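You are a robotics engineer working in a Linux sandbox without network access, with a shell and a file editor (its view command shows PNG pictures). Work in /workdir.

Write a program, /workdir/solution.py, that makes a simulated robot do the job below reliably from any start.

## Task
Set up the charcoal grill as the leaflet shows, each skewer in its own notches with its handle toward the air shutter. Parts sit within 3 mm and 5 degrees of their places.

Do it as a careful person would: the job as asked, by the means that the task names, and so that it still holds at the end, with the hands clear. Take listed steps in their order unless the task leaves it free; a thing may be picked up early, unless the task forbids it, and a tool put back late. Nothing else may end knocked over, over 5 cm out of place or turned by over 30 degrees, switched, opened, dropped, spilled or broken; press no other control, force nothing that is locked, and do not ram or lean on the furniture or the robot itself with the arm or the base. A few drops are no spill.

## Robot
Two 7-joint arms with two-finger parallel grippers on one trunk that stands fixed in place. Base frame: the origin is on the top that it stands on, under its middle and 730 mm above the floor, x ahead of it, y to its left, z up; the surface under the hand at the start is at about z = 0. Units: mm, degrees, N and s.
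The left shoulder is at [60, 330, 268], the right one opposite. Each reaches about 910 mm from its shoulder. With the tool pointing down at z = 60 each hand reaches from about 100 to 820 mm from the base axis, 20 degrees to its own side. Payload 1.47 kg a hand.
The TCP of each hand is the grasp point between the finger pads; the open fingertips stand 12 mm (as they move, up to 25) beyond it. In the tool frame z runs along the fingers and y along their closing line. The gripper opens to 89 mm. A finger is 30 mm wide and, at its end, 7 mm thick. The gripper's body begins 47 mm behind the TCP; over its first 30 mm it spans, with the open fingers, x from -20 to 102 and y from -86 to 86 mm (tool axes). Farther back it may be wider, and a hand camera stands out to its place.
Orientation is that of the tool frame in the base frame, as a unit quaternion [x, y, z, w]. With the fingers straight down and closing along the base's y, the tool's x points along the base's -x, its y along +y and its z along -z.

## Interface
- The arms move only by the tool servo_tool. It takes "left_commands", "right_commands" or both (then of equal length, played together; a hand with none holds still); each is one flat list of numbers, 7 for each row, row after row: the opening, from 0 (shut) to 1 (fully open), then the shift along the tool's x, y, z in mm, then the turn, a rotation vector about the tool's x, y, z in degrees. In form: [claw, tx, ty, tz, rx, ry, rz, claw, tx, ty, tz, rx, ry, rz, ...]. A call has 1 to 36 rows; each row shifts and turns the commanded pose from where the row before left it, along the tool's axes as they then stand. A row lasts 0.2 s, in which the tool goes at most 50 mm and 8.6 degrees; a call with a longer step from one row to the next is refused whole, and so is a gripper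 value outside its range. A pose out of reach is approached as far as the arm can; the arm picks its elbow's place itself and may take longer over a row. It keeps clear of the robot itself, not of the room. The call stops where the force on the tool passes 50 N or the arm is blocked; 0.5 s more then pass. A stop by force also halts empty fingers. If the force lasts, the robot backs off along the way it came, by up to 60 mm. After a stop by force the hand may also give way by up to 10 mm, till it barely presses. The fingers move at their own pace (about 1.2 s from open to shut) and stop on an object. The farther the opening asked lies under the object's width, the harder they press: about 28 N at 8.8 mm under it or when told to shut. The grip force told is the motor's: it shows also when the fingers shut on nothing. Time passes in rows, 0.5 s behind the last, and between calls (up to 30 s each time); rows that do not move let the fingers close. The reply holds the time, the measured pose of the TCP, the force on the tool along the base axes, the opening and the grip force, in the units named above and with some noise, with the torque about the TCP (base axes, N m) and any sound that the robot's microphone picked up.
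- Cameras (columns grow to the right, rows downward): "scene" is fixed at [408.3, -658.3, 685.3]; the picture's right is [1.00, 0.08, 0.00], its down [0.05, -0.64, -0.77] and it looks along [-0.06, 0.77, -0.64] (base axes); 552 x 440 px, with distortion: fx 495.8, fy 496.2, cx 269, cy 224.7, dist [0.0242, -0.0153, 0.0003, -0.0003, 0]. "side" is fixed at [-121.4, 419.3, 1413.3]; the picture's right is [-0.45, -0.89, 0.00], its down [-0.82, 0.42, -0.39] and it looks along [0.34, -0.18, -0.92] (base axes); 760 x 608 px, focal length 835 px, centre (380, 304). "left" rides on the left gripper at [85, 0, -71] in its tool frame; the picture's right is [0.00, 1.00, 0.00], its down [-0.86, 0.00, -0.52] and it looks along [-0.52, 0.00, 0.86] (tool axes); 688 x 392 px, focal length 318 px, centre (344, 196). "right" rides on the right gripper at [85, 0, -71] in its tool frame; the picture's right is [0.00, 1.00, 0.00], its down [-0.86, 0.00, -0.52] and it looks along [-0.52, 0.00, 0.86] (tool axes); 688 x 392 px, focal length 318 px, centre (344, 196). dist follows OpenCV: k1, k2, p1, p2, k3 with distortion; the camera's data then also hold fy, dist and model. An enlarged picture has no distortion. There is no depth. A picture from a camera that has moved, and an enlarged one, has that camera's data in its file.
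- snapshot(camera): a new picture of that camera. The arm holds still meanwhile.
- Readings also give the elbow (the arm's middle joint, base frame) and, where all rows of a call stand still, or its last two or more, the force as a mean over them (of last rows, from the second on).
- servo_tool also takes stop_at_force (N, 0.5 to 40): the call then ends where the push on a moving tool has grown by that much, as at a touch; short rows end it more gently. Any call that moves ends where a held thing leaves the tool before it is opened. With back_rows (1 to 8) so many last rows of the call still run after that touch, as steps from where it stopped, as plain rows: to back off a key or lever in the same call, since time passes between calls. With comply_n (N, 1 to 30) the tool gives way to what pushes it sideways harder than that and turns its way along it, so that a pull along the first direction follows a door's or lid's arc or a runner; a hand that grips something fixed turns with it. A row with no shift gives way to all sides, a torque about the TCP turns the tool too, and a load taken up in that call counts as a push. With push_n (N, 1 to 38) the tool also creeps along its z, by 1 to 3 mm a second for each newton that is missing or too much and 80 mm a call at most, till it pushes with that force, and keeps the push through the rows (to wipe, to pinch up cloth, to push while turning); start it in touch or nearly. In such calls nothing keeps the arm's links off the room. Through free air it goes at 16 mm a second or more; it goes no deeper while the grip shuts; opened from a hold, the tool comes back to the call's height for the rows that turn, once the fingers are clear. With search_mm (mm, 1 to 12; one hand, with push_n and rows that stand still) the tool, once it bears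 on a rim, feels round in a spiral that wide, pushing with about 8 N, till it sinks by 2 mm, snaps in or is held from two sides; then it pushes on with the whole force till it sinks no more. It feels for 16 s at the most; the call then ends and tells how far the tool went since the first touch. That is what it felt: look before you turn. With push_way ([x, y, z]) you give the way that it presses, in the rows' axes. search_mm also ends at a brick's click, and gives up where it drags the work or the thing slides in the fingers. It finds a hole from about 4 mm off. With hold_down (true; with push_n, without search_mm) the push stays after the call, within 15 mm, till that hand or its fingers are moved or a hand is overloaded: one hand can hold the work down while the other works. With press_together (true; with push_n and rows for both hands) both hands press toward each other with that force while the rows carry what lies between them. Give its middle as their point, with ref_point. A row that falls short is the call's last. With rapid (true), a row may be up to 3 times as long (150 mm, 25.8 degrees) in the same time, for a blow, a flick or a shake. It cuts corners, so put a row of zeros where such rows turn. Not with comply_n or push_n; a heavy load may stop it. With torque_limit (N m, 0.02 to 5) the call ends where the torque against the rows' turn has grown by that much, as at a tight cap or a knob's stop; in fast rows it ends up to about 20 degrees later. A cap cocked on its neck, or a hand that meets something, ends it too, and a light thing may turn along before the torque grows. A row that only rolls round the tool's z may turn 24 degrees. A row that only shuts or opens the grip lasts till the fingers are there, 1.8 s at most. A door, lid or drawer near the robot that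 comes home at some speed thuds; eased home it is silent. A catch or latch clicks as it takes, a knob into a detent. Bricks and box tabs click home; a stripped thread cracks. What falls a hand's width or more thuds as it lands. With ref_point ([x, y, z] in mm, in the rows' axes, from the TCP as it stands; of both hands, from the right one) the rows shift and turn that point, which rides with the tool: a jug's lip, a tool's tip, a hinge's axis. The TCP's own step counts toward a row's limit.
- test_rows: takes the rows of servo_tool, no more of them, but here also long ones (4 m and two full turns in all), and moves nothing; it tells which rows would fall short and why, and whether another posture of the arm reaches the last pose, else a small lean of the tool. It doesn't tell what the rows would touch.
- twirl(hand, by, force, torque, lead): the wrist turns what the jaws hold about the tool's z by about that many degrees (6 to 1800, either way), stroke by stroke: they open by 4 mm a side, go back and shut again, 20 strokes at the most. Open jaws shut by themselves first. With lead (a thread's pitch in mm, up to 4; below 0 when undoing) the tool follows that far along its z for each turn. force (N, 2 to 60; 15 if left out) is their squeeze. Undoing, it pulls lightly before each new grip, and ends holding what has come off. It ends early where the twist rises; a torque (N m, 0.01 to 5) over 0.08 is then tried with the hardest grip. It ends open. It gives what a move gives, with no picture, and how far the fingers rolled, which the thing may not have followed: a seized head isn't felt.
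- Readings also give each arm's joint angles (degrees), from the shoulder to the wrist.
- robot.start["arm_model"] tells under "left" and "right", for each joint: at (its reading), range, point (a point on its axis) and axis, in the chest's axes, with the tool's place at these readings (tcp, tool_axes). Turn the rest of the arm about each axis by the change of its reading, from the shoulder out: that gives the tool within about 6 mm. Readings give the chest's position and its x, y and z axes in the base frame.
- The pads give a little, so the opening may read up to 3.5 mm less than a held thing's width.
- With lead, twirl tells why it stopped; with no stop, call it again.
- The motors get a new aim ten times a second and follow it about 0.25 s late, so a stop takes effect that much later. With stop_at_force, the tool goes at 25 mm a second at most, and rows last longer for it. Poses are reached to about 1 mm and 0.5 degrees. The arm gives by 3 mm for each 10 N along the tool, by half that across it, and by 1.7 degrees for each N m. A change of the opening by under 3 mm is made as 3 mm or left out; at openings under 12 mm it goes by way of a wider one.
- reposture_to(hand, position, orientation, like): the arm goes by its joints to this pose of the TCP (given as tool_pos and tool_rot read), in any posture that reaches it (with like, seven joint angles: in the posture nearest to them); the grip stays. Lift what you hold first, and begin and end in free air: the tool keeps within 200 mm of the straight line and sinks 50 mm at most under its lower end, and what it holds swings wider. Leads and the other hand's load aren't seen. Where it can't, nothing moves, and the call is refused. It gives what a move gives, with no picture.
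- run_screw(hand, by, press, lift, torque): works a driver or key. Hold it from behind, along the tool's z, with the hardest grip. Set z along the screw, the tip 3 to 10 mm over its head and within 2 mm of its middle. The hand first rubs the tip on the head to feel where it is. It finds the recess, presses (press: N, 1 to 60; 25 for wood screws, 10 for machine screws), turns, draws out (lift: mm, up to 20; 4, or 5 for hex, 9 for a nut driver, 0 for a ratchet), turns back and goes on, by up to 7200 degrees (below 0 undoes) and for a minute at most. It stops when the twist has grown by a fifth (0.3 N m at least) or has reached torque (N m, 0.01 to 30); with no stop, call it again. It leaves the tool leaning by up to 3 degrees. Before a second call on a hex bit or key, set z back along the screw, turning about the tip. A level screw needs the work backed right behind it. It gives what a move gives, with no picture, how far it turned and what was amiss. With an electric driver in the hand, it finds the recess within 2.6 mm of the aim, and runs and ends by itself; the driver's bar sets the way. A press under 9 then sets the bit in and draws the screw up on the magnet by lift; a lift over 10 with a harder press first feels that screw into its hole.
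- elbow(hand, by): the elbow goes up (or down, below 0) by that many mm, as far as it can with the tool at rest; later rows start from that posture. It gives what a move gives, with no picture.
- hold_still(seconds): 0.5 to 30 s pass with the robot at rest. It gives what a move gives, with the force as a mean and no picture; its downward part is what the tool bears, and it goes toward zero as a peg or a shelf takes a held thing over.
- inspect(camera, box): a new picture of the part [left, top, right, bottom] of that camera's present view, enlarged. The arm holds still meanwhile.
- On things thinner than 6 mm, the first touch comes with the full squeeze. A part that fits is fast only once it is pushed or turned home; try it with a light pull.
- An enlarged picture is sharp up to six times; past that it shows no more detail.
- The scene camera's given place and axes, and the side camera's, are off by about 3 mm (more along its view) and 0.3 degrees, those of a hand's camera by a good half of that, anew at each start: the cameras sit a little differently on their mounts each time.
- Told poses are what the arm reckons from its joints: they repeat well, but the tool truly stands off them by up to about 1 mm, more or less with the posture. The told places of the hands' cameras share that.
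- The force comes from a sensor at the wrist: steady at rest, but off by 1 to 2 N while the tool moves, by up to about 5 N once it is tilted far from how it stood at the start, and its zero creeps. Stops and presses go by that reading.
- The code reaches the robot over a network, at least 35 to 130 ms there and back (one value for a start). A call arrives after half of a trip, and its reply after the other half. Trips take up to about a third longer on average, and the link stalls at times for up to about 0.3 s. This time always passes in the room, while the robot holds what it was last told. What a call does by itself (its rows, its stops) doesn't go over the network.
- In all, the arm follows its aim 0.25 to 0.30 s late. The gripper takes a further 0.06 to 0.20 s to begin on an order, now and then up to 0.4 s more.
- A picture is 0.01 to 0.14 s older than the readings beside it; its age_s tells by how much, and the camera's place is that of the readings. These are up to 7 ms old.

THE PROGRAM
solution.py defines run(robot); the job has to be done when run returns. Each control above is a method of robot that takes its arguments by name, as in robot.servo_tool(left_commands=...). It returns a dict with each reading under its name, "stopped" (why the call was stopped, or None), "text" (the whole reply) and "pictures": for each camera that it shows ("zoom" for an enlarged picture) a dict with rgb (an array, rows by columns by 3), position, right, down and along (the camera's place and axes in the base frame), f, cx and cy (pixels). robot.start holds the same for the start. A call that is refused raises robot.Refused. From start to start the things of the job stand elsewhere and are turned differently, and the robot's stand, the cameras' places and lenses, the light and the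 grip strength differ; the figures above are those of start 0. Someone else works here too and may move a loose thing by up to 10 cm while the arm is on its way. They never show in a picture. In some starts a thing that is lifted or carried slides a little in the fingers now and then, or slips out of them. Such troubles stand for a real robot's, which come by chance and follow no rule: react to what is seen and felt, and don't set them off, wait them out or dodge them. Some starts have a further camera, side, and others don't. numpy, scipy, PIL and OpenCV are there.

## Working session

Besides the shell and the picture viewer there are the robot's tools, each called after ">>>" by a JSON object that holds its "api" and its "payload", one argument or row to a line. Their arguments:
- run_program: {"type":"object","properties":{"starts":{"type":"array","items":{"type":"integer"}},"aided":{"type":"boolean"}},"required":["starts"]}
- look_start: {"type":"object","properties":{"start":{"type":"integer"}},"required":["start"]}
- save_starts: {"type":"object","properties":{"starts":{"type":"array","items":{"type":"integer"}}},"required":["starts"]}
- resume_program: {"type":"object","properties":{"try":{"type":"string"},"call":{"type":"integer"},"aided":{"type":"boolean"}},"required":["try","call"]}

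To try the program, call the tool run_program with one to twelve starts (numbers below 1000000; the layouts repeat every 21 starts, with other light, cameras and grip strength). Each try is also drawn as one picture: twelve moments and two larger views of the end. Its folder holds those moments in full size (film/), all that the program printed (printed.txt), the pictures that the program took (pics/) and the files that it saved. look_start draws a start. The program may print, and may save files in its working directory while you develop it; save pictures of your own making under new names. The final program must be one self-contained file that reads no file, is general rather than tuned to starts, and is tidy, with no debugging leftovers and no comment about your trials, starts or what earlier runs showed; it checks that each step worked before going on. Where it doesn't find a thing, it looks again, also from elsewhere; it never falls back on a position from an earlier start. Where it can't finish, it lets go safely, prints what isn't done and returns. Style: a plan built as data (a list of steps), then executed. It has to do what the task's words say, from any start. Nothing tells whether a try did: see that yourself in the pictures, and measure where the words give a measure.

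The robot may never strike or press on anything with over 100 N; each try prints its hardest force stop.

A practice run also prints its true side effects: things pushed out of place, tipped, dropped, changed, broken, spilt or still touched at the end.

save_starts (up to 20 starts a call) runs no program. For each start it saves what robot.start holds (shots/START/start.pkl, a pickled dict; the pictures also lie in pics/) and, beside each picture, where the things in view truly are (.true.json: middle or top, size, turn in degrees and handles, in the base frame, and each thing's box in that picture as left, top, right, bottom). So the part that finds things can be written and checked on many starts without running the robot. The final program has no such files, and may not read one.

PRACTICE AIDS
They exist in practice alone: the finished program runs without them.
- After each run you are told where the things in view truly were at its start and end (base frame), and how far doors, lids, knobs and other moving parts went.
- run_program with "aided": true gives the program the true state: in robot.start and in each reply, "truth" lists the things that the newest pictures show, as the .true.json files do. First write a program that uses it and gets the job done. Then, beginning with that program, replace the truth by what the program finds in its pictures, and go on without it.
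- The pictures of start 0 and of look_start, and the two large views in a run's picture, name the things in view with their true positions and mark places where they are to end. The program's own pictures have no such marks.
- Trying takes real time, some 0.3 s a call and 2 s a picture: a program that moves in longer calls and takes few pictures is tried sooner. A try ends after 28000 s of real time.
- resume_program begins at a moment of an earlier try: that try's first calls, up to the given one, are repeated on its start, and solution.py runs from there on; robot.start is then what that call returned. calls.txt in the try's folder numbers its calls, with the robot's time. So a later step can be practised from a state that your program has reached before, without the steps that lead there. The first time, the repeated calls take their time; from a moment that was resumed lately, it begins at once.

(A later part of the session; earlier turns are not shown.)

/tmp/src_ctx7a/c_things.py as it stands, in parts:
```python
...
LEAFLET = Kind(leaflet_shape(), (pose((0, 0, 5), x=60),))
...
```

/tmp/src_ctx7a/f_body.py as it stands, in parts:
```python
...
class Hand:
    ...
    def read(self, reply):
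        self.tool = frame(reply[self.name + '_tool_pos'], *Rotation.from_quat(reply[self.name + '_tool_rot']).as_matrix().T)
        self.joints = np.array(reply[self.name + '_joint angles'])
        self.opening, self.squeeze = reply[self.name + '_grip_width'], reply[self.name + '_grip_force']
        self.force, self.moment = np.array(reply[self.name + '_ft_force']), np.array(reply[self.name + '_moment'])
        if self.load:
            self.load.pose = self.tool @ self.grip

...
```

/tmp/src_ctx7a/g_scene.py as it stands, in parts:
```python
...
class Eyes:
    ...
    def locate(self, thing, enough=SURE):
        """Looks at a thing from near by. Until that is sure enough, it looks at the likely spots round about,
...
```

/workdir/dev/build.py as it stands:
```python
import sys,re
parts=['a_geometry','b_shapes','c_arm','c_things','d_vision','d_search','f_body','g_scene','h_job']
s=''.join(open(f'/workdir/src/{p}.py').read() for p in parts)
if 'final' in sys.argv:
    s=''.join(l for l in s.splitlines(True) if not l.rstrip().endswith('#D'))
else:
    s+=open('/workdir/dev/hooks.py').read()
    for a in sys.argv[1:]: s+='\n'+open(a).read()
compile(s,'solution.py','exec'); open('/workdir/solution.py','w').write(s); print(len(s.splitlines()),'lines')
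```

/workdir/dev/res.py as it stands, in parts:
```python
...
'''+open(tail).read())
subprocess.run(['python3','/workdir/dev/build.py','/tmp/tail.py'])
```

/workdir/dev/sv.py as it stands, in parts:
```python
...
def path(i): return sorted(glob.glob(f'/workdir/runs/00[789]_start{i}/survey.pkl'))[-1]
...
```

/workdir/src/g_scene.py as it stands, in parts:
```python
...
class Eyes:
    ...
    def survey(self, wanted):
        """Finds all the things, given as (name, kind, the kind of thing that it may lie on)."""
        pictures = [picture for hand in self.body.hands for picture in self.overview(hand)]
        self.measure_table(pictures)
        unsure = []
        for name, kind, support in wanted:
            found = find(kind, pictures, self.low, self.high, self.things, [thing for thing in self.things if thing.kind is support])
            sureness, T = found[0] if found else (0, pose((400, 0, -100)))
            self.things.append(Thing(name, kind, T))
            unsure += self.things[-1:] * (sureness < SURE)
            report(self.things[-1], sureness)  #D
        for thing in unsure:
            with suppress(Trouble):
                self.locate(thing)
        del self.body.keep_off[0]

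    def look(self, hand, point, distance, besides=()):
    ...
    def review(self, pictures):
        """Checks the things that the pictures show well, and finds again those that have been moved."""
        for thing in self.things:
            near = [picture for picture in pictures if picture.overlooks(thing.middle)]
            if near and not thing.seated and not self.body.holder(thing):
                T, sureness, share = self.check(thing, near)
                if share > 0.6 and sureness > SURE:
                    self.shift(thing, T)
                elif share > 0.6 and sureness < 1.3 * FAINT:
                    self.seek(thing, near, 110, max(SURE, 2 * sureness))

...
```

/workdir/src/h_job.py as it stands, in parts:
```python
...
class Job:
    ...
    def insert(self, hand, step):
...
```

```bash
cd /workdir; cat > dev/t_skew.py <<'EOF'
import glob,re,numpy as np,collections
np.set_printoptions(precision=2,suppress=True,linewidth=200)
vec=lambda l,k=0:np.array(re.findall(r'\[([^\]]*)\]',l)[1+k].split(),float)
D=collections.defaultdict(list)
for f in sorted(glob.glob('runs/0[45]*/log.txt')):
    L=open(f).read().splitlines()
    for i,l in enumerate(L):
        if 'PLACED' in l and ('skewer' in l or 'charcoal' in l):
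            prev=L[max(i-14,0):i]; low=[p for p in prev if ' lowered ' in p]; g=[p for p in prev if '] grill [' in p]; ih=[p for p in prev if 'in hand' in p]
            ch=[p for p in L[:i] if ' choose ' in p]
            if not low or len(g)<2 or not ch or any('PLACED' in p for p in prev[-3:]) or 'still' in prev[-1]: continue
            k=l.split('PLACED ')[1].split()[0]; c=ch[-1].split(' cost')[0].split()
            e=vec(l)
            if np.abs(e[:3]).max()>6: continue
            D[k].append((f[5:17],c[-3],int(c[-2]),e[0],e[1],e[2],vec(low[-1])[1],vec(g[-1])[1],vec(g[-2])[1],vec(ih[-1])[0],vec(ih[-1])[1],vec(ih[-1])[2]))
for k,r in D.items():
    A=np.array([x[3:] for x in r]); print(k,len(r),'mean',A.mean(0),'\n   sd',A.std(0),'\n   corr with y',np.corrcoef(A.T)[1])
    print('   grasps',collections.Counter(x[2] for x in r)); print('   big',[(x[0],x[1],x[2],x[4]) for x in r if abs(x[4])>1.7])
EOF
python3 dev/t_skew.py
```

```text
second 25 mean [ 0.07 -0.12  0.38 -0.15 -0.04  0.15 -0.3   0.16  0.05] 
   sd [0.62 0.64 0.44 0.47 0.08 0.39 0.22 0.32 0.28] 
   corr with y [-0.13  1.    0.14  0.45  0.26  0.02 -0.2   0.02  0.07]
   grasps Counter({5: 18, 0: 6, 7: 1})
   big []
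first 24 mean [-0.2   0.    0.24  0.07 -0.01  0.03 -0.25  0.19  0.01] 
   sd [0.64 0.47 0.53 0.42 0.08 0.42 0.24 0.24 0.24] 
   corr with y [ 0.19  1.   -0.01  0.52  0.23  0.38  0.01  0.12  0.07]
   grasps Counter({5: 10, 0: 7, 7: 3, 6: 3, 2: 1})
   big []
chicken 22 mean [ 0.15  0.54 -0.15  0.1  -0.16  0.37 -0.04  0.06 -0.06] 
   sd [0.51 0.78 0.57 0.26 0.49 0.94 0.58 0.23 0.33] 
   corr with y [ 0.07  1.    0.36  0.41  0.32  0.14  0.2   0.11 -0.24]
   grasps Counter({0: 10, 2: 9, 7: 2, 4: 1})
   big [('055_start120', 'left', 0, np.float64(1.82)), ('055_start125', 'left', 2, np.float64(2.23))]
pepper 22 mean [ 0.25  0.21  0.07  0.27  0.03  0.29 -0.09  0.06  0.12] 
   sd [0.48 0.96 0.74 0.46 0.71 0.75 0.36 0.25 0.37] 
   corr with y [-0.09  1.   -0.01 -0.16  0.25  0.47 -0.03  0.15 -0.13]
   grasps Counter({2: 10, 0: 10, 4: 1, 1: 1})
   big [('055_start123', 'left', 0, np.float64(2.29))]
meatball 21 mean [ 0.18 -0.55 -0.71  0.04 -0.07  0.15 -0.04  0.24  0.19] 
   sd [0.44 1.   0.34 0.38 0.28 0.64 0.45 0.29 0.34] 
   corr with y [-0.11  1.   -0.05  0.13 -0.12  0.19  0.45  0.29  0.02]
   grasps Counter({50: 7, 55: 5, 51: 2, 52: 2, 5: 2, 0: 2, 7: 1})
   big [('051_start110', 'right', 5, np.float64(-2.15)), ('051_start111', 'left', 52, np.float64(-1.74)), ('051_start113', 'right', 0, np.float64(-1.73)), ('051_start116', 'right', 55, np.float64(2.15))]
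```

```bash
cd /workdir; cp /tmp/55.txt dev/ends.txt; sed -n 1,75p runs/055_start124/log.txt | grep -vE "in hand|grill \[|squeeze|at grasp|from above" | cut -c1-140; sed -n 1,30p runs/055_start125/log.txt | cut -c1-140
```

```text
[57 90s] table -412.0 888.0 762.0
[57 90s] seen leaflet [525.3 408.6   6. ] -89.3 up [-0.    0.87  0.5 ] 0.22
[57 90s] seen rail holder [348.2 550.2   0.4] 91.0 up [ 0. -0.  1.] 0.2
[57 90s] seen shutter stand [478.    1.5  -0.2] 93.9 up [-0. -0.  1.] 0.27
[57 90s] seen plate [217.4 -53.9  -1.8] 91.4 up [0. 0. 1.] 0.23
[57 90s] seen grate [163.7 619.9   0.3] 41.9 up [ 0.01 -0.01  1.  ] 0.25
[57 90s] seen pepper skewer [ 321.6 -244.4   11.7] 155.0 up [ 0.   -0.02  1.  ] 0.25
[57 90s] seen chicken skewer [163.  -68.   22.3] -81.7 up [ 0.   -0.02  1.  ] 0.2
[57 90s] seen meatball skewer [213.7  36.   20. ] 97.4 up [0.   0.03 1.  ] 0.18
[57 90s] seen rail [371.9 553.1   9.8] 90.9 up [0.   0.01 1.  ] 0.25
[57 90s] seen rail [423.4 558.1   0.4] 94.4 up [-0. -0.  1.] 0.17
[57 90s] seen charcoal stick [ 538.4 -150.6   16. ] 107.5 up [ 0. -0.  1.] 0.34
[57 90s] seen charcoal stick [ 406.2 -101.4    9.5] 1.2 up [0. 0. 1.] 0.24
[57 90s] seen air shutter [549.3 -90.8  -2. ] 179.4 up [-0.02  0.95  0.31] 0.14
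[59 125s] seen air shutter [549.3 -90.8  -2. ] 179.4 up [-0.02  0.95  0.31] 0.0
[66 136s] seen air shutter [548.6 -91.1  -1. ] 179.8 up [-0.    0.96  0.29] 0.0
[66 136s] seen air shutter [549.2  -3.2  26.7] 179.8 up [ 0.01 -0.95 -0.3 ] 0.0
[134 291s] seen air shutter [178.2 -47.7  37. ] 1.0 up [-0.01 -1.    0.03] 0.08
[140 313s] seen air shutter [242.8 -14.1   5.1] -90.4 up [-0.09  0.95  0.29] 0.1
[155 352s] seen air shutter [ 184.3 -159.2    6.2] 0.4 up [ 0.02 -1.    0.04] 0.07
[174 401s] seen air shutter [183.  -48.   10.8] 1.3 up [ 0.   -1.   -0.01] 0.08
[193 478s] seen air shutter [185.6 -51.1   9.2] 3.3 up [-0.1  -0.99 -0.05] 0.12
[206 517s] seen air shutter [245.1 -13.9   4.8] -90.8 up [-0.14  0.95  0.28] 0.09
[258 647s] seen air shutter [548.2 -91.8   1.3] -179.7 up [0.02 0.96 0.3 ] 0.41
[258 647s] choose air shutter left 0 0 cost inf pick [11.1 11.1] put [0.7 0.7]
[258 647s] stage right 60 [ 580.  -316.     1.4] 23.12
[265 665s] before grasp [-0.01  0.5  -0.44  0.02 -0.04 -0.25] 0.31
[279 694s] laid [-0.46  0.72 -0.3  -0.01 -0.15  0.36]
[308 749s] seen air shutter [ 580.3 -316.3   -0.1] 180.0 up [0.   0.95 0.3 ] 0.38
[308 749s] choose air shutter left 0 0 cost 1.4 pick [0.6 0.6] put [0.8 0.8]
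[323 782s] before grasp [-0.4   0.63 -0.73 -0.07 -0.13  0.04] 0.25
[345 814s] entry [-0.38 -0.13 -0.68 -0.4  -0.1   0.32] [ 0.2 -0.3 -2.1] [-0.01  0.02  0.01]
[346 815s] leant [ 0.45 -0.98  0.72 -0.06 -0.09 -0.27] [ 0.3 -1.2 -1.6] [-0.11  0.07  0.02]
[347 817s] lowered [-0.24  0.24 16.2   0.01 -0.01 -0.3 ] [ 0.3 -1.3 -1.9] [-0.06  0.02  0.04]
[348 819s] drawn [ 0.24  0.29 11.6   0.01  0.11  0.  ] [-2.8 -1.9 -0.6] [-0.11  0.28 -0.04]
[349 820s] lowered [-0.04  0.2   8.31  0.18  0.3   0.02] [-0.9 -1.1 -2.4] [-0.02  0.11  0.02]
[350 822s] lowered [0.1  0.74 5.   0.18 0.3  0.02] [-2.6 -1.4 -1. ] [-0.07  0.21 -0.03]
[351 824s] lowered [-0.17  0.58 -0.7   0.18  0.32  0.53] [-0.6 -0.1 -1.8] [0.02 0.06 0.02]
[361 835s] PLACED air shutter into its guides [ 0.29  0.13 -0.28  1.17  0.1   0.06] 0.22 True
[368 845s] seen grate [163.2 619.8  -1.2] 41.8 up [-0.   -0.01  1.  ] 0.34
[368 845s] choose grate left 5 0 cost 0.0 pick [ 0. inf] put [0. 0.]
[375 862s] before grasp [-1.6  -1.82 -0.17 -0.1   0.03  0.42] 0.02
[375 862s] TROUBLE the grate has been moved
[384 875s] seen grate [ 80.1 619.   -0.9] 41.6 up [-0. -0.  1.] 0.29
[384 875s] choose grate left 0 0 cost 2.0 pick [ 1. inf] put [1. 0.]
[391 891s] before grasp [ 0.15  0.01  0.02 -0.06 -0.17  0.1 ] 0.36
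[414 922s] entry [-0.19 -0.07  0.49 -0.24  0.12  0.09] [ 0.3  0.1 -5.5] [-0.03  0.04  0.  ]
[416 932s] lowered [-0.48 -0.07 -0.91  0.24  0.14  0.09] [ 0.8  0.3 -3.6] [-0.08  0.09  0.  ]
[425 946s] PLACED grate onto the ledges [-0.97  0.12 -0.54  0.02 -0.16 -0.07] 0.2 True
[425 946s]   still air shutter into its guides [ 0.44 -2.69  0.18 -0.42  0.09  0.27] 0.14 True
[439 972s] seen charcoal stick [ 406.2 -101.4   11.5] 2.0 up [-0. -0.  1.] 0.3
[58 97s] table -512.0 788.0 766.0
[58 97s] seen grill [336.2 151.8   0.5] 89.4 up [-0.01 -0.    1.  ] 0.23
[58 97s] seen leaflet [497.6 463.6   5.6] -90.8 up [-0.    0.87  0.5 ] 0.28
[58 97s] seen rail holder [356.  449.8   0.9] 91.9 up [0. 0. 1.] 0.17
[58 97s] seen shutter stand [445.3 -84.6  -0.1] 89.7 up [-0. -0.  1.] 0.37
[58 97s] seen plate [ 264.7 -199.5    0.5] 61.8 up [ 0. -0.  1.] 0.38
[58 97s] seen grate [193.4 498.7  -1.5] 97.6 up [-0. -0.  1.] 0.31
[58 97s] seen pepper skewer [ 204.4 -331.5   12.5] -145.7 up [-0.  0.  1.] 0.2
[58 97s] seen chicken skewer [ 213.7 -167.3   23.8] -102.1 up [-0.    0.01  1.  ] 0.24
[58 97s] seen meatball skewer [ 546.  -155.2   15.4] -172.8 up [0. 0. 1.] 0.31
[58 97s] seen rail [381.1 450.3   9.5] 92.0 up [ 0. -0.  1.] 0.24
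[58 97s] seen rail [333.  449.3   9.4] 92.0 up [0. 0. 1.] 0.24
[58 97s] seen charcoal stick [ 444.1 -338.8   14.6] 12.3 up [0.   0.01 1.  ] 0.36
[58 97s] seen charcoal stick [ 458.7 -193.9   13.5] 173.0 up [0. 0. 1.] 0.32
[58 97s] seen air shutter [155.3 156.4   2.5] 167.8 up [-0.01  0.96  0.3 ] 0.29
[69 147s] seen grill [336.7 151.7   0.1] 89.5 up [-0. -0.  1.] 0.24
[84 178s] seen air shutter [154.5 156.5   1.4] 167.9 up [-0.01  0.96  0.3 ] 0.41
[84 178s] choose air shutter left 0 0 cost inf pick [10.8 10.6] put [0.7 0.7]
[84 178s] stage right 51 [501.89  50.     1.4 ] 21.76
[84 178s] TROUBLE the right arm has no free way
[97 204s] seen grill [336.4 151.6   0.5] 89.5 up [-0. -0.  1.] 0.24
[111 230s] seen air shutter [155.  156.7   1.8] 167.9 up [-0.01  0.96  0.3 ] 0.43
[111 230s] choose air shutter left 0 0 cost inf pick [10.8 12.6] put [1.5 1.5]
[111 230s] stage left 39 [580.  112.    1.4] 23.44
[122 256s] from above [ 0.  0. -0. -0. -0.  0.]
[126 264s] before grasp [-0.5   0.21 -0.48  0.26 -0.18  0.14] 0.38
[131 270s] at grasp [-0.4   1.15 -0.2  -0.3  -0.51  0.01] [ 0.8  0.1 -1.4]
[134 274s] squeeze [27.4, 27.2] 64.0
[137 277s] in hand [-0.6   0.85  0.21] [-0.38 -0.33 -0.51] 0.3 0 [ 1.   0.2 -2.9]
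[144 296s] laid [ 1.21  0.51  1.46  0.15 -0.22  0.07]
```

```bash
cd /workdir; sed -n 56,68p runs/055_start124/calls.txt; grep -E "^(58|59|60|61) " runs/055_start124/replies.txt | cut -c1-260; dev/py dev/ov.py 055_start124 63 66 255 258
```

```text
56 90.0 s hold_still
57 90.1 s snapshot
58 122.3 s reposture_to
59 124.6 s reposture_to
60 128.5 s reposture_to
61 129.8 s hold_still
62 129.8 s snapshot
63 132.4 s reposture_to
64 134.9 s reposture_to
65 136.1 s hold_still
66 136.2 s snapshot
67 144.9 s reposture_to
68 147.4 s reposture_to
58 reposture_to {'hand': 'left'} clock: 122.3 | left_tool_pos: [165.9, 797.8, 404.1] | left_tool_rot: [0.821, -0.571, -0.005, 0.002] | left_ft_force: [0.2, 0.1, 0.0] | left_moment: [-0.02, 0.03, 0.0] | left_grip_width: 88.8 | left_grip_force: 0.1 | left_joint 
59 reposture_to {'hand': 'left'} clock: 124.6 | left_tool_pos: [-95.1, 912.3, 355.6] | left_tool_rot: [0.935, -0.356, -0.001, 0.0] | left_ft_force: [-0.1, -0.2, 0.2] | left_moment: [0.03, -0.02, 0.0] | left_grip_width: 88.8 | left_grip_force: 0.1 | left_joint 
60 reposture_to {'hand': 'right'} clock: 128.5 | left_tool_pos: [-95.1, 912.3, 355.5] | left_tool_rot: [0.935, -0.356, -0.001, 0.0] | left_ft_force: [0.1, -0.1, 0.0] | left_moment: [0.02, 0.01, 0.0] | left_grip_width: 88.8 | left_grip_force: 0.0 | left_joint a
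61 hold_still {'seconds': 0.7} clock: 129.8 | left_tool_pos: [-95.1, 912.3, 355.5] | left_tool_rot: [0.935, -0.356, -0.001, 0.0] | left_ft_force: [0.0, -0.1, 0.1] | left_mean force: [0.09, -0.15, -0.01] | left_moment: [0.01, -0.01, 0.0] | left_grip_width: 88.8
```

View /workdir/v/a.png

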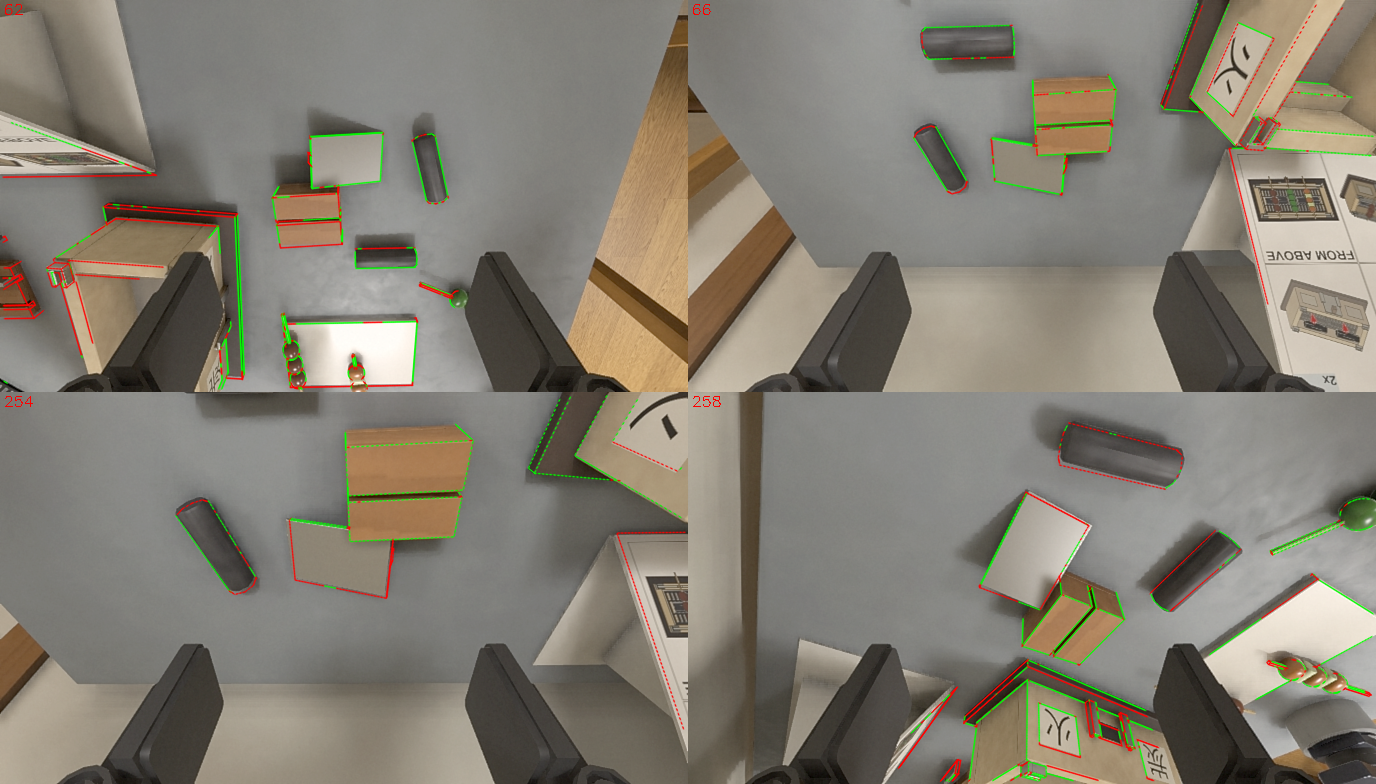

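```bash
cd /workdir; cat > /tmp/e.py <<'EOF'
import sys; sys.path.insert(0,'/workdir/dev'); from ed import *
sub('scene','''        for thing in unsure:
            with suppress(Trouble):
                self.locate(thing)
        del self.body.keep_off[0]
''','''        for thing in self.things:
            if thing in unsure:
                with suppress(Trouble):
                    self.locate(thing)
            if thing.kind is LEAFLET:
                del self.body.keep_off[0]
''')
EOF
python3 /tmp/e.py; grep -vE "in hand|grill \[|squeeze|at grasp|from above|still|entry|before grasp" runs/055_start122/log.txt | sed -n '16,200p' | cut -c1-130; grep -hE "leant|drawn" runs/055*/log.txt | awk '{print $3}' | uniq -c | tr '\n' ' '
```

```text
[74 158s] choose air shutter right 0 0 cost 0.6 pick [2.5 0.2] put [0.4 0.4]
[109 220s] leant [ 0.18 -0.29 -0.54 -0.01  0.26 -0.13] [-0.8  0.4 -1.3] [-0.14  0.12  0.05]
[110 224s] lowered [-0.21  0.46 -2.45  0.1   0.2  -0.23] [ 0.1 -0.1 -1.5] [-0.12  0.02 -0.01]
[120 239s] PLACED air shutter into its guides [ 0.14 -0.75 -0.58  0.72  0.09 -0.01] 0.23 True
[133 261s] seen grate [205.  468.7  -1.1] 88.3 up [-0.   -0.01  1.  ] 0.36
[133 261s] choose grate left 7 0 cost 0.5 pick [0.3 inf] put [0. 0.]
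[162 315s] lowered [-0.88  0.49  0.25  0.02  0.2  -0.06] [-0.1  0.4 -5.1] [-0.06 -0.07  0.03]
[171 329s] PLACED grate onto the ledges [-1.02 -0.94 -0.52  0.01 -0.02 -0.12] 0.28 True
[178 340s] seen charcoal stick [422.   58.8  13.1] -2.9 up [-0.  0.  1.] 0.25
[178 340s] choose charcoal stick right 0 0 cost 0.6 pick [0. 0.] put [0.8 0.6]
[202 385s] STOPPED servo_tool stopped in row 9 (right hand): the held thing left the tool; the commanded pose is now the measured 
[204 387s] TROUBLE the charcoal stick slipped out of the fingers
[220 415s] seen charcoal stick [370.2  60.   13.7] 12.4 up [0. 0. 1.] 0.13
[234 437s] seen charcoal stick [369.1  60.   13.8] 13.5 up [0.   0.02 1.  ] 0.13
[248 466s] seen charcoal stick [498.5 -69.6  14.4] 173.6 up [-0.    0.02  1.  ] 0.05
[300 558s] seen charcoal stick [377.8  62.2  12.6] 0.2 up [0.   0.03 1.  ] 0.09
[313 603s] seen charcoal stick [427.1 528.9  11.6] -0.7 up [ 0.   -0.03  1.  ] 0.06
[319 613s] seen charcoal stick [447.4 493.6  28.2] -1.7 up [ 0.01 -0.42  0.91] 0.05
[326 624s] seen charcoal stick [451.2 503.6  41.2] 174.5 up [-0.   -0.08  1.  ] 0.07
[335 641s] choose charcoal stick left 0 0 cost inf pick [13.3 14.3] put [0.8 1.6]
[335 641s] stage left 99 [460. 108.  13.] 27.46
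[356 686s] laid [-0.11 -0.08  1.03  0.03 -0.13 -0.25]
[365 699s] seen charcoal stick [459.6 108.2  13.1] -29.9 up [0. 0. 1.] 0.22
[365 699s] choose charcoal stick left 5 0 cost 1.0 pick [0.  1.2] put [0.8 1.6]
[391 745s] lowered [ 0.38 -0.05 -0.94  0.03 -0.22 -0.12] [-0.1 -0.3 -0.8] [ 0.01 -0.01 -0.01]
[400 757s] PLACED first charcoal stick onto the grate [-1.43 -0.3   2.15  0.18 -0.07 -0.18] 0.23 True
[407 769s] PLACED first charcoal stick onto the grate [ 0.25 -0.28  0.18  0.33 -0.13 -0.31] 0.21 True
[414 781s] seen charcoal stick [526.7   1.1  13.2] 78.4 up [0.   0.01 1.  ] 0.31
[414 781s] choose charcoal stick left 5 0 cost 0.4 pick [0. 0.] put [0.4 0.4]
[439 824s] lowered [ 0.54  0.32 -0.11  0.13  0.05 -0.4 ] [-1.1 -0.1  1.5] [ 0.16 -0.06  0.01]
[449 839s] PLACED second charcoal stick onto the grate [-0.61  0.01  1.5   0.16 -0.06 -0.07] 0.23 True
[456 850s] seen rail [382.2 493.8   8.3] 88.3 up [0.   0.02 1.  ] 0.35
[456 850s] choose rail left 5 0 cost 1.4 pick [ 1.4 12.6] put [0. 0.]
[482 895s] lowered [-0.13  0.   -0.66 -0.17  0.07  0.07] [-0.6 -0.7 -2.9] [ 0.06 -0.09 -0.01]
[492 910s] PLACED back rail into its brackets [ 0.26 -0.17 -0.04  0.03 -0.15 -0.04] 0.21 True
[499 922s] seen rail [469.3 550.    1.2] 84.5 up [0. 0. 1.] 0.2
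[499 922s] choose rail left 5 0 cost 0.0 pick [ 0. inf] put [0. 0.]
[515 951s] STOPPED servo_tool stopped in row 12 (left hand): the held thing left the tool; the commanded pose is now the measured 
[517 953s] TROUBLE the rail slipped out of the fingers
[525 966s] seen rail [478.4 550.3   3.3] -96.9 up [ 0.   -1.    0.03] 0.41
[525 966s] choose rail left 0 0 cost inf pick [15.7  inf] put [0.2 0. ]
[525 966s] stage left 38 [528. -52.   3.] 32.73
[549 1022s] laid [-0.15 -2.08 -0.73 -0.16  0.16  0.93]
[567 1056s] seen rail [526.9 -52.6   2.4] -90.0 up [ 0. -1. -0.] 0.37
[567 1056s] choose rail right 30 0 cost 1.9 pick [1.9 0.9] put [0.2 0. ]
[587 1094s] meeting [324.54  53.82 274.51] 25.0 0 2.38
[595 1111s] to take [ 0.33  0.74  0.08 -0.06 -0.18 -0.36] 0.32
[598 1115s] to take [ 0.09  0.05  0.25 -0.02 -0.1   0.1 ] 0.3
[620 1155s] lowered [-0.63  0.51  7.45  0.1  -0.25  0.21] [-1.2  0.1 -0.2] [ 0.01 -0.03  0.31]
[621 1156s] lowered [ 0.01  0.71  7.01  0.01 -0.33  0.04] [-1.7  1.2 -0.1] [0.01 0.02 0.26]
[622 1160s] STOPPED servo_tool stopped in row 3 (left hand): it sank and bears again, or is held from two sides; the commanded pos
[622 1160s] felt [ 1.36  0.67  0.56 -0.47 -1.01  0.2 ] [-0.2 -0.5  0.4] [-0.05 -0.06  0.07]
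[639 1189s] PLACED front rail into its brackets [ 0.47  0.5  -0.98  0.05 -0.1  -0.28] 0.22 True
[646 1199s] seen chicken skewer [ 270.5 -180.5   21.4] -65.6 up [-0.    0.01  1.  ] 0.35
[646 1199s] choose chicken skewer left 2 0 cost 1.4 pick [0.2 0.5] put [0.8 0.1]
[683 1266s] lowered [-0.29 -0.45 -0.79 -0.16  0.06  0.02] [-0.2  0.   0.3] [-0.05 -0.01  0.  ]
[692 1278s] PLACED chicken skewer into the left notches [ 0.28  0.13  0.38  0.17  0.09 -0.22] 0.34 True
[705 1304s] seen pepper skewer [ 507.6 -291.3   12.3] 98.1 up [-0.01  0.    1.  ] 0.38
[705 1304s] choose pepper skewer right 15 0 cost 20.0 pick [11. 10.] put [0.1 0.1]
[705 1304s] stage right 75 [420. 108.  13.] 20.08
[727 1350s] laid [ 0.14  0.91  0.33 -0.27  0.06 -0.1 ]
[743 1384s] seen pepper skewer [419.5 109.7  13.4] 29.8 up [0.   0.01 1.  ] 0.36
[743 1384s] choose pepper skewer right 0 0 cost 0.1 pick [0.5 0. ] put [0.1 0.1]
[777 1448s] lowered [-0.7   0.56  0.28  0.36 -0.02  0.25] [-0.6  0.1  1.7] [ 0.05 -0.1  -0.01]
[793 1478s] PLACED pepper skewer into the middle notches [-0.14 -0.01 -0.61  0.05 -0.11  0.17] 0.32 True
[806 1501s] seen meatball skewer [ 285.5 -104.9   20.8] -78.3 up [0.01 0.02 1.  ] 0.37
[806 1501s] choose meatball skewer left 50 0 cost 0.0 pick [0. 0.] put [0. 0.]
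[863 1590s] lowered [ 0.64  0.07 -1.93 -0.01  0.05 -0.03] [-0.2  0.  -0.4] [-0.03 -0.04  0.  ]
[872 1602s] PLACED meatball skewer into the right notches [ 0.06 -0.16 -0.54 -0.08  0.05 -0.06] 0.39 True
[872 1602s] cpu 205.97
      1 leant       1 drawn       1 leant       1 drawn       5 leant       1 drawn       1 leant 
```

```bash
cd /workdir; python3 dev/build.py
```

```text
2131 lines
```

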